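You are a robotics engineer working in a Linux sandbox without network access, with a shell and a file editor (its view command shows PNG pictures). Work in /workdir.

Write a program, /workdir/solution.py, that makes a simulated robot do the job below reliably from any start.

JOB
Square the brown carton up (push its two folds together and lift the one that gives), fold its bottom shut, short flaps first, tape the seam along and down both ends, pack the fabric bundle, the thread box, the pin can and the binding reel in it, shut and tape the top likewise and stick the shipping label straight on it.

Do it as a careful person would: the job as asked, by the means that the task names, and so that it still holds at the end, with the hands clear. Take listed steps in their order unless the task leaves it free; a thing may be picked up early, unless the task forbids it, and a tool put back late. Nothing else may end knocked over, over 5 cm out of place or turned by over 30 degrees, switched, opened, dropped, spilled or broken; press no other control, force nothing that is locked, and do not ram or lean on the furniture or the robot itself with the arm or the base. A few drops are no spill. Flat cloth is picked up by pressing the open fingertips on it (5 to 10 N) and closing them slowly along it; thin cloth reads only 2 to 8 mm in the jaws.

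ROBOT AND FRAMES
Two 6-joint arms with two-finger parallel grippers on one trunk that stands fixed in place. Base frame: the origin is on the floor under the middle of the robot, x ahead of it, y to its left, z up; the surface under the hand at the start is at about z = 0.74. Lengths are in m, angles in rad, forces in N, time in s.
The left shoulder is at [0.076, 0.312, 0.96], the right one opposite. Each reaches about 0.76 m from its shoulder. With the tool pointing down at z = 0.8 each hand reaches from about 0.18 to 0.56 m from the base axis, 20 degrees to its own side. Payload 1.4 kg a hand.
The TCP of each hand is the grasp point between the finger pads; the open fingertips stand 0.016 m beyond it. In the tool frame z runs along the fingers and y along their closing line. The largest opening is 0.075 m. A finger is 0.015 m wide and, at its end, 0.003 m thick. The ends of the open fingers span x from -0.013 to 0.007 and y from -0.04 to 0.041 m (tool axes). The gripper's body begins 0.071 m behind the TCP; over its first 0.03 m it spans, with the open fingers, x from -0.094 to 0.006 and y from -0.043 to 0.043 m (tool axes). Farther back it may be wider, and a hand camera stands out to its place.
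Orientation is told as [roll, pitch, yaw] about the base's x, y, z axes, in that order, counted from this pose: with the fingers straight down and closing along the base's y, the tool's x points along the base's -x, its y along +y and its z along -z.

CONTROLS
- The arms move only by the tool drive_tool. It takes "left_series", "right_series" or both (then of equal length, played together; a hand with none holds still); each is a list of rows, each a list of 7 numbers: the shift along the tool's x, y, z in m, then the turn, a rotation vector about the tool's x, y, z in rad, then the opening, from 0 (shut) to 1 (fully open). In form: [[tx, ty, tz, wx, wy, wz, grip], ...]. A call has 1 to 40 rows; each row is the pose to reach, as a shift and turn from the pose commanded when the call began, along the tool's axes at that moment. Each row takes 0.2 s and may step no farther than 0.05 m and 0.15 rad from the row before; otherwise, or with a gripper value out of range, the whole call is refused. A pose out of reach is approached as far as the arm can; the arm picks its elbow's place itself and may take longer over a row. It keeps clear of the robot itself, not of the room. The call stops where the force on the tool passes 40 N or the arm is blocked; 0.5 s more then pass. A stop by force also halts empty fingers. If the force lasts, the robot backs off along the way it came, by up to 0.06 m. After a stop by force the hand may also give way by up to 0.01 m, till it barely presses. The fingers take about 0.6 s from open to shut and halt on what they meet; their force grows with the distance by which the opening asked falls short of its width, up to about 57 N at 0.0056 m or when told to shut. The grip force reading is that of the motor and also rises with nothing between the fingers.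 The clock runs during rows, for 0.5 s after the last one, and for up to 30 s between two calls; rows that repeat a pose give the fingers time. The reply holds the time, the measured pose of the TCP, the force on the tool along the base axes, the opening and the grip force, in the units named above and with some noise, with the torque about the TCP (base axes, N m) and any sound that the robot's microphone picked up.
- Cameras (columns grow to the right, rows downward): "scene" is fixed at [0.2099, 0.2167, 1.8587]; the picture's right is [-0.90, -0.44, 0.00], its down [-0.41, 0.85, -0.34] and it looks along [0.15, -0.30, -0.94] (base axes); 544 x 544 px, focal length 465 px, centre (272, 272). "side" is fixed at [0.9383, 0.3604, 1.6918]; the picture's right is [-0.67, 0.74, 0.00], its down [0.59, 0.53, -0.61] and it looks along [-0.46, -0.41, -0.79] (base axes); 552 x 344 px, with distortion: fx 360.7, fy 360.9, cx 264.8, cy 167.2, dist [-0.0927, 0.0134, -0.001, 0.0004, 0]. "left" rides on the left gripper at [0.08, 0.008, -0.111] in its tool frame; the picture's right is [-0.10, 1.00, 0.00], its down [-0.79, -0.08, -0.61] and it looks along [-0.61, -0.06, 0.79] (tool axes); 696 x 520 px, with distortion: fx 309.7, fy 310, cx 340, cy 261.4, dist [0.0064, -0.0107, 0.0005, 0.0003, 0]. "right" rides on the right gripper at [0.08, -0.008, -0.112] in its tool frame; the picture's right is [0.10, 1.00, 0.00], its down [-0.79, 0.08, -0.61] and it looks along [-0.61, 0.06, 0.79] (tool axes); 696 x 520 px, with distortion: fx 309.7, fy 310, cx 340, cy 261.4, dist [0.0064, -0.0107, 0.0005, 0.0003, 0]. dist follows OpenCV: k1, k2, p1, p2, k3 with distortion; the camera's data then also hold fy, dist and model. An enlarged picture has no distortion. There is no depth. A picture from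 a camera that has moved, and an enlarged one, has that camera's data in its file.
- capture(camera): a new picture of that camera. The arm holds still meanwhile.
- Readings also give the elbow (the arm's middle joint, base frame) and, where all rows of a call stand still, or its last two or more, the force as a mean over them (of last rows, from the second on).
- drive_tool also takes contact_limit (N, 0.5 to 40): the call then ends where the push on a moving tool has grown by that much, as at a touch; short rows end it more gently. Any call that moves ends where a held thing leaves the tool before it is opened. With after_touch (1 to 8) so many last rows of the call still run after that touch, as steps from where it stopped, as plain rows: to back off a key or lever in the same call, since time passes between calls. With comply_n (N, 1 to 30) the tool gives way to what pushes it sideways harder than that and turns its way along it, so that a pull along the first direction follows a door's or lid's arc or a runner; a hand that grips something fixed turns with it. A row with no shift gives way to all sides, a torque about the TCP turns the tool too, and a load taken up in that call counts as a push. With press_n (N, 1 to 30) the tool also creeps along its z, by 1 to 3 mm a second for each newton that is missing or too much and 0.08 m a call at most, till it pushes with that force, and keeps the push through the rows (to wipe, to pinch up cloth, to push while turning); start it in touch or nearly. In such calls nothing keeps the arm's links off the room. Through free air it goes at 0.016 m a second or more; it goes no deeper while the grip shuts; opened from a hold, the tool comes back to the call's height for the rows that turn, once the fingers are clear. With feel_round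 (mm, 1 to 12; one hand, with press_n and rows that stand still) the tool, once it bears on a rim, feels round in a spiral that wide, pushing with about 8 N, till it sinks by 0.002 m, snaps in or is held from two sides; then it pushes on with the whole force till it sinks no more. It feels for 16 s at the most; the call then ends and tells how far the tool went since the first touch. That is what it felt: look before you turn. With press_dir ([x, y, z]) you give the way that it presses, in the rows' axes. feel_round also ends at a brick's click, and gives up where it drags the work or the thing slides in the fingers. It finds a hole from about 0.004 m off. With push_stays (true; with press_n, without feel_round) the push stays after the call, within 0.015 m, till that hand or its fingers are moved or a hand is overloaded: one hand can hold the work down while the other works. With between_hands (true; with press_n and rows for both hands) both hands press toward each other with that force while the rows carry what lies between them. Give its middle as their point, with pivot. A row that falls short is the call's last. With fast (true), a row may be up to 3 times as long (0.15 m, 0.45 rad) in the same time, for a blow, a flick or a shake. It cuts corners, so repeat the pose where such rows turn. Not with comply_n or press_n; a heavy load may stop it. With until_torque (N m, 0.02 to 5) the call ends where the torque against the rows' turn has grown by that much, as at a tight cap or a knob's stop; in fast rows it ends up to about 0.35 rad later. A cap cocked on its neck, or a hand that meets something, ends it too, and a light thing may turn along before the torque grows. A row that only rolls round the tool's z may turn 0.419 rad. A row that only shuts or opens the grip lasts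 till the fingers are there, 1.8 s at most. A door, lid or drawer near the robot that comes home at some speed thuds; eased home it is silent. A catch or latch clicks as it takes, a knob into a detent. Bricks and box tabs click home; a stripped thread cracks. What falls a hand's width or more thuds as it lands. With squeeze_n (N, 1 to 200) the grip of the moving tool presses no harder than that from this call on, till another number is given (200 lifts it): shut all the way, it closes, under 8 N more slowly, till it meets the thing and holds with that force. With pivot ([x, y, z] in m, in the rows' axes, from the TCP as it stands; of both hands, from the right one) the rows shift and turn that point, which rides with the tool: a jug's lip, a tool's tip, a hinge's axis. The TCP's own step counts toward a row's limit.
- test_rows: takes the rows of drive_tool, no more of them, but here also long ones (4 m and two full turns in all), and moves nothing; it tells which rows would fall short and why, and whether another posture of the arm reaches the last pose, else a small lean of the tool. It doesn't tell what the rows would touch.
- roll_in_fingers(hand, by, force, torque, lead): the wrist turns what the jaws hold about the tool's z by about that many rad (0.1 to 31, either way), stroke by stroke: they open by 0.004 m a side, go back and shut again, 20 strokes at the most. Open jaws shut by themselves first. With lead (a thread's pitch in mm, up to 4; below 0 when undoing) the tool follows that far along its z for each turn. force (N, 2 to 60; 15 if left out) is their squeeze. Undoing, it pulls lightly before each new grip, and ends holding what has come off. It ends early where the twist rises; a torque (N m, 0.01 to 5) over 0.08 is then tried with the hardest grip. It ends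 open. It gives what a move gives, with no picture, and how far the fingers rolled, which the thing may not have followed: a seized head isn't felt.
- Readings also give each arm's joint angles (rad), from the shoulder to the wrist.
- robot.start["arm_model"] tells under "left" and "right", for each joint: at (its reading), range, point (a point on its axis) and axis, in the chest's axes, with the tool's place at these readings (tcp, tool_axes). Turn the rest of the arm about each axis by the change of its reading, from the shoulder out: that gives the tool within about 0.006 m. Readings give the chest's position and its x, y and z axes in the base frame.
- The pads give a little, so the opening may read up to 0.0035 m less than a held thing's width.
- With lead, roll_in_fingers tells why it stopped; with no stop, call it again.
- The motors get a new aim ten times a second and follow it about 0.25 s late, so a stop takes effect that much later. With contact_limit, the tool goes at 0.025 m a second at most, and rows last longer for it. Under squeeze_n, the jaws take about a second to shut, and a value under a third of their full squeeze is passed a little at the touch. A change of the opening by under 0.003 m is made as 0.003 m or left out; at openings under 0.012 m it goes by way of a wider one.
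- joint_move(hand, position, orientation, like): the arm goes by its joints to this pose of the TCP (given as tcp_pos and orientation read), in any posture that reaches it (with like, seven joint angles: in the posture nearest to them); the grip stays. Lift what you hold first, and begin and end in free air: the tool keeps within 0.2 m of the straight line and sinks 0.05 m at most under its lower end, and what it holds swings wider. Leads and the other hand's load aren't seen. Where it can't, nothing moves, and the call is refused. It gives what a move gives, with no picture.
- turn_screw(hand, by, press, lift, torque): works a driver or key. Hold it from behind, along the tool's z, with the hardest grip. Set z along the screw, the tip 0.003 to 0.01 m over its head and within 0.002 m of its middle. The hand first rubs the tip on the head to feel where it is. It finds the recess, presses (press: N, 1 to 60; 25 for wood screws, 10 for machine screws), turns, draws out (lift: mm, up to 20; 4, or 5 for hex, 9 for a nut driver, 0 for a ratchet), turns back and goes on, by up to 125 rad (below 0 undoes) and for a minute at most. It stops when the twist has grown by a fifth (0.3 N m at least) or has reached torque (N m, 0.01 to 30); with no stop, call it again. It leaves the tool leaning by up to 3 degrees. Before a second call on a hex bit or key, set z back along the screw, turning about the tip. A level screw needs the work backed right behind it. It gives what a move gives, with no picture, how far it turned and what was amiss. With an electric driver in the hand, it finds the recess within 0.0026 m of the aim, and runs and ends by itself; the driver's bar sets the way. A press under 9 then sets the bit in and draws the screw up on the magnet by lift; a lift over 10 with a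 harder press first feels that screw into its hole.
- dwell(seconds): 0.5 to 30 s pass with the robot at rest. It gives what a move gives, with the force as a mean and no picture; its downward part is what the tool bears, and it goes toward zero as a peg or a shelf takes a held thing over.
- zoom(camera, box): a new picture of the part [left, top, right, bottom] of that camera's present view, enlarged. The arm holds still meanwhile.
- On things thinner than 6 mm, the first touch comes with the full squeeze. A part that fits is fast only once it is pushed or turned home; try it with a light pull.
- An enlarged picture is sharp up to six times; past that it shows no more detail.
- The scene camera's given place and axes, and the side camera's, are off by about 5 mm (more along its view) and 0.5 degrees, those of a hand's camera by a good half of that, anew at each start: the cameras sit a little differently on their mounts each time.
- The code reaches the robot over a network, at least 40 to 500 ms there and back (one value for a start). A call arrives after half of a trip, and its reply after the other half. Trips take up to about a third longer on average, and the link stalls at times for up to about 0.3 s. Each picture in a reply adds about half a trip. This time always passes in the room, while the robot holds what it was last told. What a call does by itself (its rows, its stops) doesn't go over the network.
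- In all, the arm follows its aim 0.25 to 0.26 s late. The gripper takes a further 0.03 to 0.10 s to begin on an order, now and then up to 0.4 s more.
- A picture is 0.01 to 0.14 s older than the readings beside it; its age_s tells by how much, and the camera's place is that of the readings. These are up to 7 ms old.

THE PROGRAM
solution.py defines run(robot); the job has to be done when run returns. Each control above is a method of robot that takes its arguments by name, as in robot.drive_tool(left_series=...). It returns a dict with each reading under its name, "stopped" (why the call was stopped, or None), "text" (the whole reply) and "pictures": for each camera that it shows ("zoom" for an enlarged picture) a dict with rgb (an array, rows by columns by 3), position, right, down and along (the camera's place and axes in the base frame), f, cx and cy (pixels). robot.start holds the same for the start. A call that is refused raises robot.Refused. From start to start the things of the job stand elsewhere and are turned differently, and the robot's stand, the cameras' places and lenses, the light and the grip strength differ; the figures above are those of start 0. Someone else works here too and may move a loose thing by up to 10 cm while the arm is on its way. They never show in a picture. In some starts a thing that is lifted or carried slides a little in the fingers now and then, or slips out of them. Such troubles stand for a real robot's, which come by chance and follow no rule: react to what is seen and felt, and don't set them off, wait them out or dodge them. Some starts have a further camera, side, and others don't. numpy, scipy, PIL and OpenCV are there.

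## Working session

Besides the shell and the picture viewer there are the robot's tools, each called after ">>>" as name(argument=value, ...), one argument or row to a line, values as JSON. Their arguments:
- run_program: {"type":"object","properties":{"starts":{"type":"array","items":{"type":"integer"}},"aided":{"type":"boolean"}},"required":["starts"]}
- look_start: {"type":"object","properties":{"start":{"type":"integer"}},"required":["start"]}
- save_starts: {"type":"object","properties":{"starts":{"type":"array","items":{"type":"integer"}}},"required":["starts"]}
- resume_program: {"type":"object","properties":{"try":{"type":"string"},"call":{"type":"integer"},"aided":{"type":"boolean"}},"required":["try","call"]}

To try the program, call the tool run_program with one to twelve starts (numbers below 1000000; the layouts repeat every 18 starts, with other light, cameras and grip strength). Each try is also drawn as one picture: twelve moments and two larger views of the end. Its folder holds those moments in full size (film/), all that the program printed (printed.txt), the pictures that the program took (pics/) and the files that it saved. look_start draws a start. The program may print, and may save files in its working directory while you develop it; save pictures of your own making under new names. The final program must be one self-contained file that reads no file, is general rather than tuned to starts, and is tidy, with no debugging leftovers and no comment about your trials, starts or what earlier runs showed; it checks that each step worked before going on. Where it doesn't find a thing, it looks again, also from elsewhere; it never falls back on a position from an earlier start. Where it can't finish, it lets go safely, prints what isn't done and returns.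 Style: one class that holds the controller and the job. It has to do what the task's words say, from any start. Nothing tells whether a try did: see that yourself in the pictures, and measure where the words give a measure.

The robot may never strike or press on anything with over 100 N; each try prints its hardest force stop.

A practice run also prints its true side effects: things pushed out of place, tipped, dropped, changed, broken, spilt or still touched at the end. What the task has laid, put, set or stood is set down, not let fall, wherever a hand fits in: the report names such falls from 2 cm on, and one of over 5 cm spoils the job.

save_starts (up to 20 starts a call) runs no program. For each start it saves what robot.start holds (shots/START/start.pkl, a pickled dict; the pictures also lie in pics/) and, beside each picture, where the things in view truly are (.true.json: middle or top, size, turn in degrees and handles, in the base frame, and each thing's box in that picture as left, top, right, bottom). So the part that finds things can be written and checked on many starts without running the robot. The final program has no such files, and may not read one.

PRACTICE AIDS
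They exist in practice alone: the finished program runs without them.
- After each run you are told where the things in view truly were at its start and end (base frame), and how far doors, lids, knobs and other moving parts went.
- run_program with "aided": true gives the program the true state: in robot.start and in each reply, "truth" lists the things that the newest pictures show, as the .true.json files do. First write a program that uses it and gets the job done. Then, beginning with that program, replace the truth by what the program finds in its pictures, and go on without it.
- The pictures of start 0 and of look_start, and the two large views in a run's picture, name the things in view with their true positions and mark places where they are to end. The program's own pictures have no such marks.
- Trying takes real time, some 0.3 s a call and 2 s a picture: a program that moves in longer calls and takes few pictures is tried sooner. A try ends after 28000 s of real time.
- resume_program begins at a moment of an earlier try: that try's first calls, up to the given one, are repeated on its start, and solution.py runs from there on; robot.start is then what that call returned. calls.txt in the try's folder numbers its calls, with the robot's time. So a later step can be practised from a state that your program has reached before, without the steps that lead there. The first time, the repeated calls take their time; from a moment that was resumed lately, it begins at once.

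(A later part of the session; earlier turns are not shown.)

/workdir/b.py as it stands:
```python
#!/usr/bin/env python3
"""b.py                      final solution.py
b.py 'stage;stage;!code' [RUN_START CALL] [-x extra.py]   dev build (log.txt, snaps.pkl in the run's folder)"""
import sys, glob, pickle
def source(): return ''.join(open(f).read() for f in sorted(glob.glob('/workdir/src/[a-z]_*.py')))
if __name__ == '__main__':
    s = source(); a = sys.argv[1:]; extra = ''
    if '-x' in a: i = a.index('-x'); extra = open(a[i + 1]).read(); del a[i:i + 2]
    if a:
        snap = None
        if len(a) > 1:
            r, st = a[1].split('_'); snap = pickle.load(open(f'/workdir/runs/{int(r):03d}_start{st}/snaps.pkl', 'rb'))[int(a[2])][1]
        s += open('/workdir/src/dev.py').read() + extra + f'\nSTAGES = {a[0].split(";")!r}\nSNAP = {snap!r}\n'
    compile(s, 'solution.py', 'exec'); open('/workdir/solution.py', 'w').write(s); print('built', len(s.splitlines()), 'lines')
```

```bash
cd /workdir && export OMP_NUM_THREADS=1 && python3 b.py && python3 lint.py; diff final_096.py solution.py; cp solution.py final_098.py
```

```text
built 2023 lines
no doc: ['__init__', 'read_joints', 'pose', 'opening', 'tcp', 'go', 'grip', 'zoom', 'hand_view', 'holds_card', 'hold_card', 'pinch_long_flap', 'release_long_flap', 'stand_on_bottom', 'label_spot', 'gun_is_home']
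no doc: ['vec', 'norm', 'unit', 'sin', 'cos', 'bearing', 'rotation', 'rotation_vector', 'turn', 'place', 'inverse', 'shifted', 'between', 'base', 'forward', 'ball_gap', 'level_gap', 'upright', 'sheared', 'carton_posts', 'table_colour', 'view_of', 'project', 'sample', 'plan_of', 'brownness', 'disc', 'detect_item', 'detect_gun', 'silhouette', 'edge_points', 'parked', 'backed', 'above', 'short_push', 'long_push', 'item_grasps', 'require', 'run']
754a755
> TOP_SPOTS = {hand: vec(.05 * side, .078 * side, HALF_HEIGHT + CARD) for hand, side in SIDE.items()}
959c960
<         self.bench = self.flat_spot = self.gun_spot = None
---
>         self.bench = self.flat_spot = self.gun_spot = self.gun_home = None
1570a1572
>         self.gun_home = self.gun_home or self.things[GUN]
1840,1841c1842
<         goal = standing(*self.bench.p[:2], yaw, 90, SHUT, self.carton.down)
<         self.slide_carton(goal, {hand: vec(.05 * side, .078 * side, HALF_HEIGHT + CARD) for hand, side in SIDE.items()})
---
>         self.slide_carton(standing(*self.bench.p[:2], yaw, 90, SHUT, self.carton.down), TOP_SPOTS)
1935a1937,1960
>     def slide_aside(self):
>         """Slides the finished carton off the place where the gun lay at first, if it stands too near."""
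>         def merit(goal):
>             return min(level_gap(carton_posts(goal), taken), .06) - norm(goal.p - self.carton.p) / 5
> 
>         taken = np.vstack([carried(self.gun_home, POSTS[GUN]), carried(self.things[LABEL], POSTS[LABEL])])
>         self.slide_carton(max((changed(self.carton, 0, dy, 0) for dy in (0, .04, .07, .1, .13)), key=merit), TOP_SPOTS)
> 
>     def gun_is_home(self):
>         self.park()
>         off = on(inverse(self.gun_home), self.find(GUN))
>         return norm(off.p) < .025 and off.R[0, 0] > cos(12)
> 
>     def put_gun_back(self):
>         """Lays the gun down as it lay at first."""
>         def comfort(grasp):
>             return min(self.comfort(GUN, pose, grasp, self.posts(GUN)) for pose in (self.things[GUN], self.gun_home))
> 
>         self.room_made = False
>         if not self.gun_is_home():
>             self.pick(GUN, [max(moving_grasps(GUN), key=comfort)])
>             self.put('right', self.gun_home)
>             require(self.gun_is_home(), 'the tape gun does not lie as it did')
> 
1984c2009,2010
<                'stick the label on': [(self.lay_label,), (self.press_label,)]}
---
>                'stick the label on': [(self.lay_label,), (self.press_label,)],
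>                'put the tape gun back': [(self.slide_aside,), (self.put_gun_back,)]}
```

>>> run_program(
  starts=[259,262,252,257,263,247,249,253,255,258,260,261],
)

```text
start 259: the program ran to its end; ended at 1221 s after 577 calls; force stops 0; side effects: none; picture: runs/098_start259/film.png
truly, at the start (base frame, m): brown carton middle [0.461, 0.269, 0.742], turned -78.0 degrees; fabric bundle middle [0.33, 0.447, 0.756], turned -74.0 degrees; brown carton inside top [0.425, 0.262, 0.821], turned -78.0 degrees; thread box middle [0.419, 0.462, 0.755], turned -84.0 degrees; pin can middle [0.412, -0.06, 0.753], turned 99.0 degrees; binding reel middle [0.416, -0.18, 0.757], turned -67.0 degrees; shipping label middle [0.507, 0.485, 0.815], turned -78.0 degrees; brown carton back bottom flap middle [0.411, 0.1, 0.751], turned to 0.0 degrees (shut 90.0, open 0.0); brown carton right bottom flap middle [0.419, 0.077, 0.744], turned to -0.0 degrees (shut 90.0, open 0.0); brown carton back wall middle [0.493, 0.116, 0.751], turned to 178.0 degrees (shut 90.0, open 0.0); brown carton front bottom flap middle [0.38, 0.253, 0.742], turned to 0.0 degrees (shut 90.0, open 0.0); brown carton left bottom flap middle [0.379, 0.276, 0.748], turned to 0.0 degrees (shut 90.0, open 0.0); brown carton back top flap middle [0.574, 0.133, 0.751], turned to 0.0 degrees (shut 90.0, open 0.0); brown carton left wall middle [0.457, 0.292, 0.748], turned to 2.0 degrees (shut 90.0, open 0.0); brown carton front top flap middle [0.543, 0.286, 0.742], turned to 0.0 degrees (shut 90.0, open 0.0); brown carton left top flap middle [0.535, 0.308, 0.748], turned to 0.0 degrees (shut 90.0, open 0.0)
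truly, at the end (base frame, m): brown carton middle [0.538, 0.071, 0.785], turned -66.0 degrees; fabric bundle middle [0.481, 0.088, 0.763], turned 111.0 degrees; brown carton inside top [0.465, 0.039, 0.748], turned -66.0 degrees; thread box middle [0.423, 0.07, 0.762], turned 112.0 degrees; pin can middle [0.528, 0.001, 0.76], turned 78.0 degrees; binding reel middle [0.47, -0.009, 0.764], turned -164.0 degrees; shipping label middle [0.43, 0.026, 0.831], turned -157.0 degrees; label feeder middle [0.533, 0.49, 0.777], turned -79.0 degrees
truly, parts that move: brown carton back bottom flap turns from 90 (shut) to 0 (open) degrees: 0 at the start, -7.4 to 90.3 on the way, 90 at the end; brown carton right bottom flap turns from 90 (shut) to 0 (open) degrees: -0 at the start, -0.7 to 144.9 on the way, 89.7 at the end; brown carton back wall turns from 90 (shut) to 0 (open) degrees: 178 at the start, 45 to 178 on the way, 90.3 at the end; brown carton front bottom flap turns from 90 (shut) to 0 (open) degrees: 0 at the start, -4 to 90.3 on the way, 90 at the end; brown carton left bottom flap turns from 90 (shut) to 0 (open) degrees: 0 at the start, 0 to 147.9 on the way, 89.7 at the end; brown carton back top flap turns from 90 (shut) to 0 (open) degrees: 0 at the start, -4.3 to 90.3 on the way, 90.2 at the end; brown carton left wall turns from 90 (shut) to 0 (open) degrees: 2 at the start, 2 to 135 on the way, 89.7 at the end; brown carton front top flap turns from 90 (shut) to 0 (open) degrees: 0 at the start, -11.2 to 90.3 on the way, 90.2 at the end
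Trying again, as the tape gun has moved.
Trying again, as the tape gun has moved.
Trying again, as the tape gun has moved.
Stopped, as the tape gun has moved. Still to do: put the tape gun back.

start 262: the program ran to its end; ended at 1076 s after 526 calls; force stops 0; side effects: none; picture: runs/098_start262/film.png
truly, at the start (base frame, m): brown carton middle [0.516, 0.256, 0.742], turned -86.0 degrees; fabric bundle middle [0.41, 0.45, 0.756], turned -82.0 degrees; brown carton inside top [0.478, 0.254, 0.821], turned -86.0 degrees; thread box middle [0.5, 0.453, 0.755], turned -92.0 degrees; pin can middle [0.399, -0.073, 0.753], turned 116.0 degrees; binding reel middle [0.435, -0.223, 0.757], turned -34.0 degrees; shipping label middle [0.591, 0.464, 0.815], turned -86.0 degrees; brown carton left bottom flap middle [0.435, 0.275, 0.748], turned to 0.0 degrees (shut 90.0, open 0.0); brown carton front bottom flap middle [0.433, 0.251, 0.742], turned to 0.0 degrees (shut 90.0, open 0.0); brown carton back bottom flap middle [0.443, 0.096, 0.751], turned to 0.0 degrees (shut 90.0, open 0.0); brown carton left wall middle [0.514, 0.28, 0.748], turned to 2.0 degrees (shut 90.0, open 0.0); brown carton right bottom flap middle [0.448, 0.072, 0.744], turned to -0.0 degrees (shut 90.0, open 0.0); brown carton left top flap middle [0.594, 0.285, 0.748], turned to 0.0 degrees (shut 90.0, open 0.0); brown carton back wall middle [0.526, 0.101, 0.751], turned to 178.0 degrees (shut 90.0, open 0.0); brown carton front top flap middle [0.599, 0.262, 0.742], turned to 0.0 degrees (shut 90.0, open 0.0); label feeder middle [0.616, 0.465, 0.777], turned -86.0 degrees
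truly, at the end (base frame, m): brown carton middle [0.534, 0.068, 0.785], turned -65.0 degrees; fabric bundle middle [0.479, 0.081, 0.763], turned 113.0 degrees; brown carton inside top [0.462, 0.034, 0.748], turned -65.0 degrees; thread box middle [0.42, 0.06, 0.762], turned 114.0 degrees; pin can middle [0.525, -0.007, 0.76], turned -156.0 degrees; binding reel middle [0.464, -0.017, 0.764], turned -10.0 degrees; shipping label middle [0.428, 0.014, 0.831], turned -155.0 degrees
truly, parts that move: brown carton left bottom flap turns from 90 (shut) to 0 (open) degrees: 0 at the start, 0 to 147.3 on the way, 89.7 at the end; brown carton front bottom flap turns from 90 (shut) to 0 (open) degrees: 0 at the start, -4.3 to 90.3 on the way, 90 at the end; brown carton back bottom flap turns from 90 (shut) to 0 (open) degrees: 0 at the start, -8.1 to 90.3 on the way, 90 at the end; brown carton left wall turns from 90 (shut) to 0 (open) degrees: 2 at the start, 2 to 135 on the way, 89.6 at the end; brown carton right bottom flap turns from 90 (shut) to 0 (open) degrees: -0 at the start, -0.8 to 140.8 on the way, 89.7 at the end; brown carton left top flap turns from 90 (shut) to 0 (open) degrees: 0 at the start, -1.3 to 123.6 on the way, 89.9 at the end; brown carton back wall turns from 90 (shut) to 0 (open) degrees: 178 at the start, 45 to 178 on the way, 90.4 at the end; brown carton front top flap turns from 90 (shut) to 0 (open) degrees: 0 at the start, -14.3 to 90.3 on the way, 90.2 at the end
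Trying again, as the pin can has moved.

start 252: the program ran to its end; ended at 1005 s after 490 calls; force stops 0; side effects: none; picture: runs/098_start252/film.png
truly, at the start (base frame, m): brown carton middle [0.461, 0.054, 0.742], turned -98.0 degrees; fabric bundle middle [0.379, 0.241, 0.756], turned -48.0 degrees; brown carton inside top [0.424, 0.059, 0.821], turned -98.0 degrees; thread box middle [0.493, 0.341, 0.755], turned -98.0 degrees; pin can middle [0.317, -0.277, 0.753], turned -61.0 degrees; binding reel middle [0.306, -0.437, 0.757], turned 66.0 degrees; shipping label middle [0.575, 0.243, 0.815], turned -98.0 degrees; brown carton back bottom flap middle [0.358, -0.09, 0.751], turned to 0.0 degrees (shut 90.0, open 0.0); brown carton left bottom flap middle [0.385, 0.088, 0.748], turned to 0.0 degrees (shut 90.0, open 0.0); brown carton front bottom flap middle [0.378, 0.065, 0.742], turned to 0.0 degrees (shut 90.0, open 0.0); brown carton back wall middle [0.441, -0.1, 0.751], turned to 178.0 degrees (shut 90.0, open 0.0); brown carton left wall middle [0.464, 0.078, 0.748], turned to 2.0 degrees (shut 90.0, open 0.0); brown carton back top flap middle [0.523, -0.111, 0.751], turned to 0.0 degrees (shut 90.0, open 0.0); brown carton left top flap middle [0.543, 0.067, 0.748], turned to 0.0 degrees (shut 90.0, open 0.0); label feeder middle [0.601, 0.239, 0.777], turned -98.0 degrees; brown carton front top flap middle [0.544, 0.043, 0.742], turned to 0.0 degrees (shut 90.0, open 0.0)
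truly, at the end (base frame, m): brown carton middle [0.53, -0.013, 0.785], turned -67.0 degrees; fabric bundle middle [0.475, 0.006, 0.763], turned -70.0 degrees; brown carton inside top [0.457, -0.044, 0.748], turned -67.0 degrees; thread box middle [0.417, -0.014, 0.762], turned 110.0 degrees; pin can middle [0.517, -0.083, 0.76], turned -40.0 degrees; binding reel middle [0.457, -0.093, 0.764], turned 147.0 degrees; shipping label middle [0.42, -0.055, 0.831], turned -157.0 degrees
truly, parts that move: brown carton back bottom flap turns from 90 (shut) to 0 (open) degrees: 0 at the start, -7.2 to 90.3 on the way, 90 at the end; brown carton left bottom flap turns from 90 (shut) to 0 (open) degrees: 0 at the start, 0 to 144.1 on the way, 89.7 at the end; brown carton front bottom flap turns from 90 (shut) to 0 (open) degrees: 0 at the start, -1.4 to 90.3 on the way, 90 at the end; brown carton back wall turns from 90 (shut) to 0 (open) degrees: 178 at the start, 45 to 178 on the way, 90.3 at the end; brown carton left wall turns from 90 (shut) to 0 (open) degrees: 2 at the start, 2 to 135 on the way, 89.7 at the end; brown carton back top flap turns from 90 (shut) to 0 (open) degrees: 0 at the start, -6.7 to 90.3 on the way, 90.2 at the end; brown carton left top flap turns from 90 (shut) to 0 (open) degrees: 0 at the start, -1.2 to 123.6 on the way, 89.9 at the end; brown carton front top flap turns from 90 (shut) to 0 (open) degrees: 0 at the start, -13.8 to 90.3 on the way, 90.2 at the end

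start 257: the program ran to its end; ended at 1087 s after 492 calls; force stops 0; side effects: none; picture: runs/098_start257/film.png
truly, at the start (base frame, m): brown carton middle [0.499, 0.164, 0.742], turned -90.0 degrees; fabric bundle middle [0.415, 0.359, 0.756], turned 75.0 degrees; brown carton inside top [0.462, 0.164, 0.821], turned -90.0 degrees; thread box middle [0.518, 0.42, 0.755], turned -93.0 degrees; pin can middle [0.438, -0.167, 0.753], turned -144.0 degrees; binding reel middle [0.44, -0.312, 0.757], turned 58.0 degrees; shipping label middle [0.635, 0.4, 0.815], turned -76.0 degrees; brown carton back bottom flap middle [0.417, 0.008, 0.751], turned to 0.0 degrees (shut 90.0, open 0.0); brown carton right bottom flap middle [0.421, -0.016, 0.744], turned to -0.0 degrees (shut 90.0, open 0.0); brown carton back wall middle [0.5, 0.008, 0.751], turned to 178.0 degrees (shut 90.0, open 0.0); brown carton front bottom flap middle [0.416, 0.164, 0.742], turned to 0.0 degrees (shut 90.0, open 0.0); brown carton left bottom flap middle [0.42, 0.187, 0.748], turned to 0.0 degrees (shut 90.0, open 0.0); brown carton left wall middle [0.499, 0.188, 0.748], turned to 2.0 degrees (shut 90.0, open 0.0); brown carton back top flap middle [0.584, 0.009, 0.751], turned to 0.0 degrees (shut 90.0, open 0.0); brown carton front top flap middle [0.583, 0.165, 0.742], turned to 0.0 degrees (shut 90.0, open 0.0); brown carton left top flap middle [0.578, 0.188, 0.748], turned to 0.0 degrees (shut 90.0, open 0.0)
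truly, at the end (base frame, m): brown carton middle [0.524, 0.003, 0.785], turned -71.0 degrees; fabric bundle middle [0.472, 0.025, 0.763], turned -71.0 degrees; brown carton inside top [0.448, -0.023, 0.748], turned -71.0 degrees; thread box middle [0.408, 0.009, 0.762], turned 109.0 degrees; pin can middle [0.508, -0.067, 0.76], turned 56.0 degrees; binding reel middle [0.448, -0.074, 0.764], turned 109.0 degrees; shipping label middle [0.412, -0.029, 0.831], turned -162.0 degrees
truly, parts that move: brown carton back bottom flap turns from 90 (shut) to 0 (open) degrees: 0 at the start, -7.6 to 90.3 on the way, 90 at the end; brown carton right bottom flap turns from 90 (shut) to 0 (open) degrees: -0 at the start, -0 to 148.4 on the way, 89.7 at the end; brown carton back wall turns from 90 (shut) to 0 (open) degrees: 178 at the start, 45 to 178 on the way, 90.5 at the end; brown carton front bottom flap turns from 90 (shut) to 0 (open) degrees: 0 at the start, -4.2 to 90.3 on the way, 90 at the end; brown carton left bottom flap turns from 90 (shut) to 0 (open) degrees: 0 at the start, 0 to 145.9 on the way, 89.7 at the end; brown carton left wall turns from 90 (shut) to 0 (open) degrees: 2 at the start, 2 to 135 on the way, 89.5 at the end; brown carton back top flap turns from 90 (shut) to 0 (open) degrees: 0 at the start, -6 to 90.3 on the way, 90.2 at the end; brown carton front top flap turns from 90 (shut) to 0 (open) degrees: 0 at the start, -12.1 to 90.3 on the way, 90.2 at the end

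start 263: the program ran to its end; ended at 1113 s after 557 calls; force stops 1, the hardest at 40 N; side effects: none; picture: runs/098_start263/film.png
truly, at the start (base frame, m): fabric bundle middle [0.29, 0.394, 0.756], turned 111.0 degrees; brown carton inside top [0.501, 0.169, 0.821], turned -112.0 degrees; thread box middle [0.337, 0.273, 0.755], turned -86.0 degrees; pin can middle [0.419, -0.115, 0.753], turned -60.0 degrees; binding reel middle [0.475, -0.225, 0.757], turned -65.0 degrees; shipping label middle [0.479, 0.455, 0.815], turned -91.0 degrees; brown carton back bottom flap middle [0.4, 0.041, 0.751], turned to 0.0 degrees (shut 90.0, open 0.0); brown carton right bottom flap middle [0.395, 0.018, 0.744], turned to -0.0 degrees (shut 90.0, open 0.0); brown carton back wall middle [0.477, 0.01, 0.751], turned to 178.0 degrees (shut 90.0, open 0.0); brown carton left bottom flap middle [0.471, 0.206, 0.748], turned to 0.0 degrees (shut 90.0, open 0.0); brown carton front bottom flap middle [0.458, 0.186, 0.742], turned to 0.0 degrees (shut 90.0, open 0.0); brown carton back top flap middle [0.555, -0.021, 0.751], turned to 0.0 degrees (shut 90.0, open 0.0); label feeder middle [0.505, 0.454, 0.777], turned -91.0 degrees; brown carton left wall middle [0.545, 0.177, 0.748], turned to 2.0 degrees (shut 90.0, open 0.0); brown carton front top flap middle [0.613, 0.124, 0.742], turned to 0.0 degrees (shut 90.0, open 0.0); brown carton left top flap middle [0.618, 0.147, 0.748], turned to 0.0 degrees (shut 90.0, open 0.0)
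truly, at the end (base frame, m): brown carton middle [0.541, 0.011, 0.785], turned -68.0 degrees; fabric bundle middle [0.486, 0.028, 0.763], turned -72.0 degrees; brown carton inside top [0.467, -0.019, 0.748], turned -68.0 degrees; thread box middle [0.428, 0.009, 0.762], turned 109.0 degrees; pin can middle [0.528, -0.064, 0.76], turned -133.0 degrees; binding reel middle [0.467, -0.07, 0.764], turned 47.0 degrees; shipping label middle [0.43, -0.033, 0.831], turned -158.0 degrees; label feeder middle [0.505, 0.454, 0.777], turned -91.0 degrees
truly, parts that move: brown carton back bottom flap turns from 90 (shut) to 0 (open) degrees: 0 at the start, -7.7 to 90.3 on the way, 90 at the end; brown carton right bottom flap turns from 90 (shut) to 0 (open) degrees: -0 at the start, -0 to 145.7 on the way, 89.7 at the end; brown carton back wall turns from 90 (shut) to 0 (open) degrees: 178 at the start, 45 to 178 on the way, 90.2 at the end; brown carton left bottom flap turns from 90 (shut) to 0 (open) degrees: 0 at the start, 0 to 146.8 on the way, 89.7 at the end; brown carton front bottom flap turns from 90 (shut) to 0 (open) degrees: 0 at the start, -3.9 to 90.3 on the way, 90 at the end; brown carton back top flap turns from 90 (shut) to 0 (open) degrees: 0 at the start, -6 to 90.3 on the way, 90.2 at the end; brown carton left wall turns from 90 (shut) to 0 (open) degrees: 2 at the start, 2 to 135 on the way, 89.8 at the end; brown carton front top flap turns from 90 (shut) to 0 (open) degrees: 0 at the start, -13.2 to 90.3 on the way, 90.2 at the end
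Trying again, as a move was stopped in row 3 (right hand): the force on the tool passed its limit at 40 N (the readings are from after the stop); the commanded pose is now the measured one.

start 247: the program ran to its end; ended at 1108 s after 546 calls; force stops 1, the hardest at 40 N; side effects: none; picture: runs/098_start247/film.png
truly, at the start (base frame, m): brown carton middle [0.491, -0.038, 0.742], turned -88.0 degrees; fabric bundle middle [0.422, 0.315, 0.756], turned -84.0 degrees; brown carton inside top [0.454, -0.039, 0.821], turned -88.0 degrees; thread box middle [0.502, 0.276, 0.755], turned -89.0 degrees; pin can middle [0.34, -0.222, 0.753], turned -51.0 degrees; binding reel middle [0.329, -0.363, 0.757], turned 93.0 degrees; shipping label middle [0.608, 0.281, 0.815], turned -102.0 degrees; brown carton back bottom flap middle [0.414, -0.197, 0.751], turned to 0.0 degrees (shut 90.0, open 0.0); brown carton right bottom flap middle [0.419, -0.22, 0.744], turned to -0.0 degrees (shut 90.0, open 0.0); brown carton front bottom flap middle [0.408, -0.041, 0.742], turned to 0.0 degrees (shut 90.0, open 0.0); brown carton left bottom flap middle [0.411, -0.017, 0.748], turned to 0.0 degrees (shut 90.0, open 0.0); brown carton back wall middle [0.498, -0.193, 0.751], turned to 178.0 degrees (shut 90.0, open 0.0); brown carton right wall middle [0.499, -0.217, 0.744], turned to 2.0 degrees (shut 90.0, open 0.0); brown carton left wall middle [0.49, -0.014, 0.748], turned to 2.0 degrees (shut 90.0, open 0.0); brown carton back top flap middle [0.581, -0.19, 0.751], turned to 0.0 degrees (shut 90.0, open 0.0); brown carton right top flap middle [0.578, -0.214, 0.744], turned to -0.0 degrees (shut 90.0, open 0.0)
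truly, at the end (base frame, m): brown carton middle [0.537, 0.011, 0.785], turned -66.0 degrees; fabric bundle middle [0.484, 0.027, 0.763], turned 112.0 degrees; brown carton inside top [0.464, -0.022, 0.748], turned -66.0 degrees; thread box middle [0.428, 0.002, 0.762], turned 113.0 degrees; pin can middle [0.526, -0.059, 0.76], turned -73.0 degrees; binding reel middle [0.467, -0.072, 0.764], turned -154.0 degrees; shipping label middle [0.429, -0.039, 0.831], turned -156.0 degrees
truly, parts that move: brown carton back bottom flap turns from 90 (shut) to 0 (open) degrees: 0 at the start, -6.9 to 90.3 on the way, 90 at the end; brown carton right bottom flap turns from 90 (shut) to 0 (open) degrees: -0 at the start, -0.1 to 145.5 on the way, 89.7 at the end; brown carton front bottom flap turns from 90 (shut) to 0 (open) degrees: 0 at the start, -5 to 90.3 on the way, 90 at the end; brown carton left bottom flap turns from 90 (shut) to 0 (open) degrees: 0 at the start, -0.8 to 142.3 on the way, 89.7 at the end; brown carton back wall turns from 90 (shut) to 0 (open) degrees: 178 at the start, 45 to 178 on the way, 90.3 at the end; brown carton right wall turns from 90 (shut) to 0 (open) degrees: 2 at the start, 2 to 135 on the way, 89.7 at the end; brown carton left wall turns from 90 (shut) to 0 (open) degrees: 2 at the start, 2 to 135 on the way, 89.7 at the end; brown carton back top flap turns from 90 (shut) to 0 (open) degrees: 0 at the start, -5.2 to 90.3 on the way, 90.2 at the end
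Trying again, as a move was stopped in row 3 (right hand): the force on the tool passed its limit at 40 N (the readings are from after the stop); the commanded pose is now the measured one.
Trying again, as the right hand is held up.

start 249: the program ran to its end; ended at 1170 s after 530 calls; force stops 0; side effects: none; picture: runs/098_start249/film.png
truly, at the start (base frame, m): brown carton middle [0.459, -0.006, 0.742], turned -102.0 degrees; fabric bundle middle [0.628, 0.018, 0.756], turned 80.0 degrees; brown carton inside top [0.422, 0.002, 0.821], turned -102.0 degrees; thread box middle [0.497, 0.188, 0.755], turned -108.0 degrees; pin can middle [0.3, -0.307, 0.753], turned -102.0 degrees; binding reel middle [0.244, -0.455, 0.757], turned 177.0 degrees; shipping label middle [0.587, 0.174, 0.815], turned -102.0 degrees; brown carton back bottom flap middle [0.345, -0.141, 0.751], turned to 0.0 degrees (shut 90.0, open 0.0); brown carton right bottom flap middle [0.344, -0.165, 0.744], turned to -0.0 degrees (shut 90.0, open 0.0); brown carton back wall middle [0.427, -0.158, 0.751], turned to 178.0 degrees (shut 90.0, open 0.0); brown carton right wall middle [0.422, -0.181, 0.744], turned to 2.0 degrees (shut 90.0, open 0.0); brown carton front bottom flap middle [0.378, 0.012, 0.742], turned to 0.0 degrees (shut 90.0, open 0.0); brown carton left bottom flap middle [0.386, 0.034, 0.748], turned to 0.0 degrees (shut 90.0, open 0.0); brown carton back top flap middle [0.508, -0.175, 0.751], turned to 0.0 degrees (shut 90.0, open 0.0); brown carton right top flap middle [0.5, -0.198, 0.744], turned to -0.0 degrees (shut 90.0, open 0.0); brown carton left wall middle [0.464, 0.018, 0.748], turned to 2.0 degrees (shut 90.0, open 0.0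)
truly, at the end (base frame, m): brown carton middle [0.533, -0.076, 0.785], turned -65.0 degrees; fabric bundle middle [0.489, -0.061, 0.763], turned -65.0 degrees; brown carton inside top [0.46, -0.109, 0.748], turned -65.0 degrees; thread box middle [0.429, -0.076, 0.762], turned 113.0 degrees; pin can middle [0.523, -0.15, 0.76], turned -95.0 degrees; binding reel middle [0.464, -0.159, 0.764], turned -130.0 degrees; shipping label middle [0.424, -0.118, 0.831], turned -155.0 degrees
truly, parts that move: brown carton back bottom flap turns from 90 (shut) to 0 (open) degrees: 0 at the start, -8 to 90.3 on the way, 90 at the end; brown carton right bottom flap turns from 90 (shut) to 0 (open) degrees: -0 at the start, -0 to 147.3 on the way, 89.7 at the end; brown carton back wall turns from 90 (shut) to 0 (open) degrees: 178 at the start, 45 to 178 on the way, 90.3 at the end; brown carton right wall turns from 90 (shut) to 0 (open) degrees: 2 at the start, 2 to 135 on the way, 89.7 at the end; brown carton front bottom flap turns from 90 (shut) to 0 (open) degrees: 0 at the start, -7.3 to 90.3 on the way, 90 at the end; brown carton left bottom flap turns from 90 (shut) to 0 (open) degrees: 0 at the start, -0.1 to 143.3 on the way, 89.7 at the end; brown carton back top flap turns from 90 (shut) to 0 (open) degrees: 0 at the start, -6.6 to 90.3 on the way, 90.2 at the end; brown carton right top flap turns from 90 (shut) to 0 (open) degrees: -0 at the start, -0 to 122.6 on the way, 89.9 at the end
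Trying again, as the thread box does not go into the carton.

start 253: the program ran to its end; ended at 1081 s after 547 calls; force stops 0; side effects: none; picture: runs/098_start253/film.png
truly, at the start (base frame, m): brown carton middle [0.429, 0.179, 0.742], turned -57.0 degrees; fabric bundle middle [0.266, 0.421, 0.756], turned -73.0 degrees; brown carton inside top [0.397, 0.158, 0.821], turned -57.0 degrees; thread box middle [0.398, 0.448, 0.755], turned -110.0 degrees; pin can middle [0.427, -0.296, 0.753], turned -135.0 degrees; binding reel middle [0.397, -0.186, 0.757], turned 115.0 degrees; shipping label middle [0.538, 0.451, 0.815], turned -113.0 degrees; brown carton front bottom flap middle [0.359, 0.134, 0.742], turned to 0.0 degrees (shut 90.0, open 0.0); brown carton left bottom flap middle [0.349, 0.156, 0.748], turned to 0.0 degrees (shut 90.0, open 0.0); brown carton back bottom flap middle [0.443, 0.002, 0.751], turned to 0.0 degrees (shut 90.0, open 0.0); brown carton left wall middle [0.416, 0.199, 0.748], turned to 2.0 degrees (shut 90.0, open 0.0); brown carton back wall middle [0.513, 0.048, 0.751], turned to 178.0 degrees (shut 90.0, open 0.0); brown carton left top flap middle [0.483, 0.242, 0.748], turned to 0.0 degrees (shut 90.0, open 0.0); brown carton front top flap middle [0.499, 0.224, 0.742], turned to 0.0 degrees (shut 90.0, open 0.0); brown carton back top flap middle [0.583, 0.093, 0.751], turned to 0.0 degrees (shut 90.0, open 0.0); red tape gun middle [0.627, -0.136, 0.769], turned 10.0 degrees
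truly, at the end (base frame, m): brown carton middle [0.53, 0.061, 0.785], turned -68.0 degrees; fabric bundle middle [0.472, 0.079, 0.763], turned 112.0 degrees; brown carton inside top [0.456, 0.03, 0.748], turned -68.0 degrees; thread box middle [0.416, 0.057, 0.762], turned 112.0 degrees; pin can middle [0.521, -0.007, 0.76], turned 83.0 degrees; shipping label middle [0.425, 0.012, 0.831], turned -157.0 degrees
truly, parts that move: brown carton front bottom flap turns from 90 (shut) to 0 (open) degrees: 0 at the start, -2 to 90.3 on the way, 90 at the end; brown carton left bottom flap turns from 90 (shut) to 0 (open) degrees: 0 at the start, 0 to 145.7 on the way, 89.7 at the end; brown carton back bottom flap turns from 90 (shut) to 0 (open) degrees: 0 at the start, -7.2 to 90.3 on the way, 90 at the end; brown carton left wall turns from 90 (shut) to 0 (open) degrees: 2 at the start, 2 to 135 on the way, 89.8 at the end; brown carton back wall turns from 90 (shut) to 0 (open) degrees: 178 at the start, 45 to 178 on the way, 90.2 at the end; brown carton left top flap turns from 90 (shut) to 0 (open) degrees: 0 at the start, -1.2 to 123.6 on the way, 89.9 at the end; brown carton front top flap turns from 90 (shut) to 0 (open) degrees: 0 at the start, -15 to 90.3 on the way, 90.2 at the end; brown carton back top flap turns from 90 (shut) to 0 (open) degrees: 0 at the start, -5.9 to 90.3 on the way, 90.2 at the end
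Trying again, as a thing has slipped out of the jaws.

start 255: the program ran to its end; ended at 1100 s after 513 calls; force stops 0; side effects: none; picture: runs/098_start255/film.png
truly, at the start (base frame, m): brown carton middle [0.545, -0.106, 0.742], turned -126.0 degrees; fabric bundle middle [0.432, 0.191, 0.756], turned -159.0 degrees; brown carton inside top [0.514, -0.084, 0.821], turned -126.0 degrees; thread box middle [0.42, 0.054, 0.755], turned -120.0 degrees; pin can middle [0.344, -0.315, 0.753], turned -68.0 degrees; binding reel middle [0.292, -0.455, 0.757], turned 132.0 degrees; shipping label middle [0.659, 0.099, 0.815], turned -133.0 degrees; brown carton back bottom flap middle [0.386, -0.183, 0.751], turned to 0.0 degrees (shut 90.0, open 0.0); brown carton back wall middle [0.453, -0.232, 0.751], turned to 178.0 degrees (shut 90.0, open 0.0); brown carton front bottom flap middle [0.477, -0.057, 0.742], turned to 0.0 degrees (shut 90.0, open 0.0); brown carton left bottom flap middle [0.494, -0.04, 0.748], turned to 0.0 degrees (shut 90.0, open 0.0); brown carton back top flap middle [0.52, -0.281, 0.751], turned to 0.0 degrees (shut 90.0, open 0.0); brown carton left wall middle [0.558, -0.087, 0.748], turned to 2.0 degrees (shut 90.0, open 0.0); brown carton front top flap middle [0.612, -0.155, 0.742], turned to 0.0 degrees (shut 90.0, open 0.0); brown carton left top flap middle [0.623, -0.133, 0.748], turned to 0.0 degrees (shut 90.0, open 0.0)
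truly, at the end (base frame, m): brown carton middle [0.533, -0.027, 0.785], turned -65.0 degrees; fabric bundle middle [0.475, -0.022, 0.763], turned 112.0 degrees; brown carton inside top [0.461, -0.06, 0.748], turned -65.0 degrees; thread box middle [0.411, -0.052, 0.762], turned 116.0 degrees; pin can middle [0.517, -0.114, 0.76], turned -43.0 degrees; binding reel middle [0.452, -0.128, 0.764], turned -142.0 degrees; shipping label middle [0.426, -0.074, 0.831], turned -155.0 degrees; red tape gun middle [0.502, -0.508, 0.769], turned 4.0 degrees
truly, parts that move: brown carton back bottom flap turns from 90 (shut) to 0 (open) degrees: 0 at the start, -7.2 to 90.3 on the way, 90 at the end; brown carton back wall turns from 90 (shut) to 0 (open) degrees: 178 at the start, 45 to 178 on the way, 90.3 at the end; brown carton front bottom flap turns from 90 (shut) to 0 (open) degrees: 0 at the start, -5.7 to 90.3 on the way, 90 at the end; brown carton left bottom flap turns from 90 (shut) to 0 (open) degrees: 0 at the start, -0.2 to 141.9 on the way, 89.7 at the end; brown carton back top flap turns from 90 (shut) to 0 (open) degrees: 0 at the start, -7.4 to 90.3 on the way, 90.2 at the end; brown carton left wall turns from 90 (shut) to 0 (open) degrees: 2 at the start, 2 to 135 on the way, 89.7 at the end; brown carton front top flap turns from 90 (shut) to 0 (open) degrees: 0 at the start, -13.4 to 90.3 on the way, 90.2 at the end; brown carton left top flap turns from 90 (shut) to 0 (open) degrees: 0 at the start, -1.1 to 119.5 on the way, 89.9 at the end

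start 258: the program ran to its end; ended at 1078 s after 528 calls; force stops 0; side effects: none; picture: runs/098_start258/film.png
truly, at the start (base frame, m): brown carton middle [0.504, 0.149, 0.742], turned -85.0 degrees; fabric bundle middle [0.358, 0.318, 0.756], turned -87.0 degrees; brown carton inside top [0.467, 0.146, 0.821], turned -85.0 degrees; thread box middle [0.486, 0.345, 0.755], turned -91.0 degrees; pin can middle [0.461, -0.345, 0.753], turned -111.0 degrees; binding reel middle [0.399, -0.196, 0.757], turned -11.0 degrees; shipping label middle [0.576, 0.357, 0.815], turned -85.0 degrees; brown carton back bottom flap middle [0.434, -0.013, 0.751], turned to 0.0 degrees (shut 90.0, open 0.0); brown carton back wall middle [0.517, -0.007, 0.751], turned to 178.0 degrees (shut 90.0, open 0.0); brown carton left bottom flap middle [0.423, 0.166, 0.748], turned to 0.0 degrees (shut 90.0, open 0.0); brown carton front bottom flap middle [0.421, 0.142, 0.742], turned to 0.0 degrees (shut 90.0, open 0.0); brown carton left wall middle [0.503, 0.172, 0.748], turned to 2.0 degrees (shut 90.0, open 0.0); brown carton back top flap middle [0.6, 0.0, 0.751], turned to 0.0 degrees (shut 90.0, open 0.0); brown carton left top flap middle [0.582, 0.178, 0.748], turned to 0.0 degrees (shut 90.0, open 0.0); label feeder middle [0.602, 0.359, 0.777], turned -85.0 degrees; brown carton front top flap middle [0.588, 0.155, 0.742], turned to 0.0 degrees (shut 90.0, open 0.0)
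truly, at the end (base frame, m): brown carton middle [0.535, 0.009, 0.785], turned -69.0 degrees; fabric bundle middle [0.479, 0.03, 0.763], turned 109.0 degrees; brown carton inside top [0.461, -0.02, 0.748], turned -69.0 degrees; thread box middle [0.421, 0.01, 0.762], turned 112.0 degrees; pin can middle [0.52, -0.059, 0.76], turned 120.0 degrees; binding reel middle [0.46, -0.069, 0.764], turned 98.0 degrees; shipping label middle [0.426, -0.029, 0.831], turned -159.0 degrees
truly, parts that move: brown carton back bottom flap turns from 90 (shut) to 0 (open) degrees: 0 at the start, -7.3 to 90.3 on the way, 90 at the end; brown carton back wall turns from 90 (shut) to 0 (open) degrees: 178 at the start, 45 to 178 on the way, 90.2 at the end; brown carton left bottom flap turns from 90 (shut) to 0 (open) degrees: 0 at the start, 0 to 147 on the way, 89.7 at the end; brown carton front bottom flap turns from 90 (shut) to 0 (open) degrees: 0 at the start, -5.5 to 90.3 on the way, 90 at the end; brown carton left wall turns from 90 (shut) to 0 (open) degrees: 2 at the start, 2 to 135 on the way, 89.8 at the end; brown carton back top flap turns from 90 (shut) to 0 (open) degrees: 0 at the start, -6.5 to 90.3 on the way, 90.2 at the end; brown carton left top flap turns from 90 (shut) to 0 (open) degrees: 0 at the start, -1.3 to 123.6 on the way, 89.9 at the end; brown carton front top flap turns from 90 (shut) to 0 (open) degrees: 0 at the start, -12.5 to 90.3 on the way, 90.2 at the end
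Trying again, as the fabric bundle has moved.

start 260: the program ran to its end; ended at 1212 s after 497 calls; force stops 0; side effects: none; picture: runs/098_start260/film.png
truly, at the start (base frame, m): fabric bundle middle [0.411, 0.406, 0.756], turned 69.0 degrees; brown carton inside top [0.516, 0.153, 0.821], turned -111.0 degrees; thread box middle [0.508, 0.41, 0.755], turned -86.0 degrees; pin can middle [0.408, -0.163, 0.753], turned 148.0 degrees; binding reel middle [0.403, -0.258, 0.757], turned -123.0 degrees; shipping label middle [0.597, 0.444, 0.815], turned -77.0 degrees; brown carton right bottom flap middle [0.412, 0.001, 0.744], turned to -0.0 degrees (shut 90.0, open 0.0); brown carton back bottom flap middle [0.417, 0.024, 0.751], turned to 0.0 degrees (shut 90.0, open 0.0); brown carton right wall middle [0.486, -0.028, 0.744], turned to 2.0 degrees (shut 90.0, open 0.0); brown carton back wall middle [0.495, -0.006, 0.751], turned to 178.0 degrees (shut 90.0, open 0.0); brown carton back top flap middle [0.573, -0.036, 0.751], turned to 0.0 degrees (shut 90.0, open 0.0); brown carton front bottom flap middle [0.474, 0.17, 0.742], turned to 0.0 degrees (shut 90.0, open 0.0); brown carton left bottom flap middle [0.486, 0.19, 0.748], turned to 0.0 degrees (shut 90.0, open 0.0); brown carton left wall middle [0.56, 0.161, 0.748], turned to 2.0 degrees (shut 90.0, open 0.0); label feeder middle [0.622, 0.45, 0.777], turned -77.0 degrees
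truly, at the end (base frame, m): brown carton middle [0.544, 0.014, 0.785], turned -69.0 degrees; fabric bundle middle [0.491, 0.036, 0.763], turned -71.0 degrees; brown carton inside top [0.469, -0.014, 0.748], turned -69.0 degrees; thread box middle [0.434, 0.014, 0.762], turned -72.0 degrees; pin can middle [0.529, -0.06, 0.76], turned 163.0 degrees; binding reel middle [0.467, -0.066, 0.764], turned -15.0 degrees; shipping label middle [0.432, -0.019, 0.831], turned -159.0 degrees
truly, parts that move: brown carton right bottom flap turns from 90 (shut) to 0 (open) degrees: -0 at the start, -0 to 90 on the way, 89.9 at the end; brown carton back bottom flap turns from 90 (shut) to 0 (open) degrees: 0 at the start, -8.5 to 90.3 on the way, 90 at the end; brown carton right wall turns from 90 (shut) to 0 (open) degrees: 2 at the start, 2 to 135 on the way, 89.7 at the end; brown carton back wall turns from 90 (shut) to 0 (open) degrees: 178 at the start, 45 to 178 on the way, 90.3 at the end; brown carton back top flap turns from 90 (shut) to 0 (open) degrees: 0 at the start, -5.8 to 90.3 on the way, 90.2 at the end; brown carton front bottom flap turns from 90 (shut) to 0 (open) degrees: 0 at the start, -4.5 to 90.3 on the way, 90 at the end; brown carton left bottom flap turns from 90 (shut) to 0 (open) degrees: 0 at the start, 0 to 144 on the way, 89.7 at the end; brown carton left wall turns from 90 (shut) to 0 (open) degrees: 2 at the start, 2 to 135 on the way, 89.7 at the end

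start 261: the program ran to its end; ended at 1037 s after 508 calls; force stops 0; side effects: none; picture: runs/098_start261/film.png
truly, at the start (base frame, m): brown carton middle [0.456, 0.074, 0.742], turned -90.0 degrees; fabric bundle middle [0.356, 0.353, 0.756], turned -99.0 degrees; brown carton inside top [0.418, 0.074, 0.821], turned -90.0 degrees; thread box middle [0.44, 0.332, 0.755], turned 73.0 degrees; pin can middle [0.33, -0.262, 0.753], turned -1.0 degrees; binding reel middle [0.333, -0.344, 0.757], turned -143.0 degrees; shipping label middle [0.543, 0.277, 0.815], turned -90.0 degrees; brown carton back bottom flap middle [0.374, -0.082, 0.751], turned to 0.0 degrees (shut 90.0, open 0.0); brown carton back wall middle [0.457, -0.082, 0.751], turned to 178.0 degrees (shut 90.0, open 0.0); brown carton front bottom flap middle [0.373, 0.074, 0.742], turned to 0.0 degrees (shut 90.0, open 0.0); brown carton left bottom flap middle [0.376, 0.097, 0.748], turned to 0.0 degrees (shut 90.0, open 0.0); brown carton back top flap middle [0.54, -0.081, 0.751], turned to 0.0 degrees (shut 90.0, open 0.0); brown carton left wall middle [0.456, 0.098, 0.748], turned to 2.0 degrees (shut 90.0, open 0.0); brown carton front top flap middle [0.539, 0.075, 0.742], turned to 0.0 degrees (shut 90.0, open 0.0); brown carton left top flap middle [0.535, 0.098, 0.748], turned to 0.0 degrees (shut 90.0, open 0.0); red tape gun middle [0.588, -0.299, 0.769], turned 10.0 degrees
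truly, at the end (base frame, m): brown carton middle [0.532, -0.017, 0.785], turned -66.0 degrees; fabric bundle middle [0.483, -0.005, 0.763], turned 116.0 degrees; brown carton inside top [0.459, -0.049, 0.748], turned -66.0 degrees; thread box middle [0.417, -0.028, 0.762], turned -66.0 degrees; pin can middle [0.517, -0.089, 0.76], turned -110.0 degrees; binding reel middle [0.459, -0.103, 0.764], turned -30.0 degrees; shipping label middle [0.425, -0.062, 0.831], turned -156.0 degrees
truly, parts that move: brown carton back bottom flap turns from 90 (shut) to 0 (open) degrees: 0 at the start, -7.1 to 90.3 on the way, 90 at the end; brown carton back wall turns from 90 (shut) to 0 (open) degrees: 178 at the start, 45 to 178 on the way, 90.4 at the end; brown carton front bottom flap turns from 90 (shut) to 0 (open) degrees: 0 at the start, -3.6 to 90.3 on the way, 90 at the end; brown carton left bottom flap turns from 90 (shut) to 0 (open) degrees: 0 at the start, 0 to 143.6 on the way, 89.7 at the end; brown carton back top flap turns from 90 (shut) to 0 (open) degrees: 0 at the start, -7.9 to 90.3 on the way, 90.2 at the end; brown carton left wall turns from 90 (shut) to 0 (open) degrees: 2 at the start, 2 to 135 on the way, 89.6 at the end; brown carton front top flap turns from 90 (shut) to 0 (open) degrees: 0 at the start, -14 to 90.3 on the way, 90.2 at the end; brown carton left top flap turns from 90 (shut) to 0 (open) degrees: 0 at the start, -1.2 to 123.6 on the way, 89.9 at the end
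```

```bash
cd /workdir && export OMP_NUM_THREADS=1 && for s in 263 247; do echo == $s; grep -n -v "s drive_tool$\|s zoom$\|s capture$" runs/098_start$s/calls.txt | cut -c1-200; tail -1 runs/098_start$s/calls.txt; ls runs/098_start$s/film | tr '\n' ' '; done; echo; ls runs/098_start259/pics | grep -v json | tail -42 | tr '\n' ' '; grep -n -A16 "^def likeness" solution.py; grep -n -A22 "^def detect_gun" solution.py; cat mont.py
```

```text
== 263
2:2 5.0 s joint_move
3:3 5.9 s joint_move
131:131 220.5 s joint_move
132:132 221.4 s joint_move
557 1112.6 s zoom
00_0s.png 01_48s.png 02_90s.png 03_132s.png 04_196s.png 05_279s.png 06_351s.png 07_490s.png 08_678s.png 09_842s.png 10_990s.png 11_1113s.png == 247
2:2 4.0 s joint_move
3:3 4.9 s joint_move
128:128 215.4 s joint_move
129:129 216.2 s joint_move
439:439 865.2 s joint_move
546 1107.9 s zoom
00_0s.png 01_40s.png 02_76s.png 03_122s.png 04_172s.png 05_244s.png 06_383s.png 07_536s.png 08_708s.png 09_835s.png 10_983s.png 11_1108s.png 
559_zoom.png 560_zoom.png 565_zoom.png 566_zoom.png 567_zoom.png 568_zoom.png 569_zoom.png 570_zoom.png 571_zoom.png 572_zoom.png 573_zoom.png 574_zoom.png 577_right.png 580_right.png 582_right.png 586_zoom.png 587_zoom.png 588_zoom.png 589_zoom.png 590_zoom.png 591_zoom.png 593_right.png 596_right.png 598_right.png 602_zoom.png 603_zoom.png 604_zoom.png 605_zoom.png 606_zoom.png 607_zoom.png 609_right.png 613_right.png 615_right.png 617_right.png 621_zoom.png 622_zoom.png 623_zoom.png 624_zoom.png 625_zoom.png 626_zoom.png 628_right.png 631_right.png 712:def likeness(known, seen, usable):
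713-    """The best correlation of a plan's image with a larger one, and the shift that gives it."""
714-    size, spare, valid = len(known), len(seen) - len(known), pictured(known)
715-    known, seen = (cv2.GaussianBlur(image, (0, 0), 1.5) for image in (known, seen))
716-    scores = [(0, 0, 0)]
717-    for i, j in itertools.product(range(0, spare + 1, 2), repeat=2):
718-        mask = usable[i:i + size, j:j + size] & valid
719-        if mask.mean() > .2:
720-            a, b = known[mask], seen[i:i + size, j:j + size][mask]
721-            a, b = (a - a.mean(0)).ravel(), (b - b.mean(0)).ravel()
722-            scores.append((a @ b / (norm(a) * max(norm(b), .7 * norm(a)) + 1e-6), i, j))
723-    score, i, j = max(scores)
724-    return score * (0 < i < spare and 0 < j < spare), vec(i - spare / 2, j - spare / 2, 0) / 1000
725-
726-
727-def hub_offset(view):
728-    """How far the dark ring round the gun's hub lies off its place, in a view given in the gun's frame."""
532:def detect_gun(view, middle, half):
533-    def red_part(z, size):
534-        plan = plan_of(view, middle, half, TABLE + z)
535-        r, g, b, _ = shares(plan.image)
536-        return patch_like(plan, (r - np.maximum(g, b) > .2) & (abs(g - b) < .08), size, slack=.018)
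537-
538-    hub, handle = red_part(.055, vec(.073, .073)), red_part(GUN_MIDDLE, vec(.13, .03))
539-    if hub is None or handle is None:
540-        return None
541-    along = handle.R[:, 0] * np.sign((hub.p - handle.p) @ handle.R[:, 0])
542-    origin = handle.p + along * ((hub.p - handle.p) @ along - GUN_ROLL[0])
543-    gun = lying(*origin[:2], bearing(along))
544-    return gun if norm((on(inverse(gun), hub).p - GUN_ROLL)[:2]) < .012 else None
545-
546-
547-def detect_label(view, middle, half):
548-    """The label, bright with the dark feeder on three sides; x points away from its free end."""
549-    plan = plan_of(view, middle, half, TABLE + LABEL_HEIGHT)
550-    light = plan.image.mean(2)[::3, ::3]
551-    dark = ((light < .6) & (light > .02)).astype(np.float32)
552-    grid = np.dstack([*np.mgrid[-30:31, -30:31] * .003, np.zeros((61, 61))])
553-    found = []
554-    for yaw in range(-90, 91, 6):
#!/usr/bin/env python3
"""mont.py out.png cols width files..."""
import sys
from PIL import Image, ImageDraw
out, cols, w = sys.argv[1], int(sys.argv[2]), int(sys.argv[3])
ims=[]
for f in sys.argv[4:]:
    im=Image.open(f).convert('RGB'); h=int(im.height*w/im.width); im=im.resize((w,h),Image.LANCZOS)
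    d=ImageDraw.Draw(im); d.rectangle([0,0,110,12],fill=(0,0,0)); d.text((2,0),f.split('/')[-1][:-4],fill=(255,255,0)); ims.append(im)
rows=[ims[i:i+cols] for i in range(0,len(ims),cols)]
H=sum(max(i.height for i in r) for r in rows)
W=Image.new('RGB',(w*cols,H)); y=0
for r in rows:
    for k,i in enumerate(r): W.paste(i,(k*w,y))
    y+=max(i.height for i in r)
W.save(out)
```

```bash
cd /workdir && export OMP_NUM_THREADS=1 && P=runs/098_start259/pics && python3 mont.py v/m.png 4 380 $P/573_zoom.png $P/574_zoom.png $P/577_right.png $P/580_right.png $P/582_right.png $P/591_zoom.png $P/593_right.png $P/596_right.png $P/598_right.png $P/628_right.png $P/631_right.png runs/098_start259/film/11_*.png
```

```text
(no output)
```

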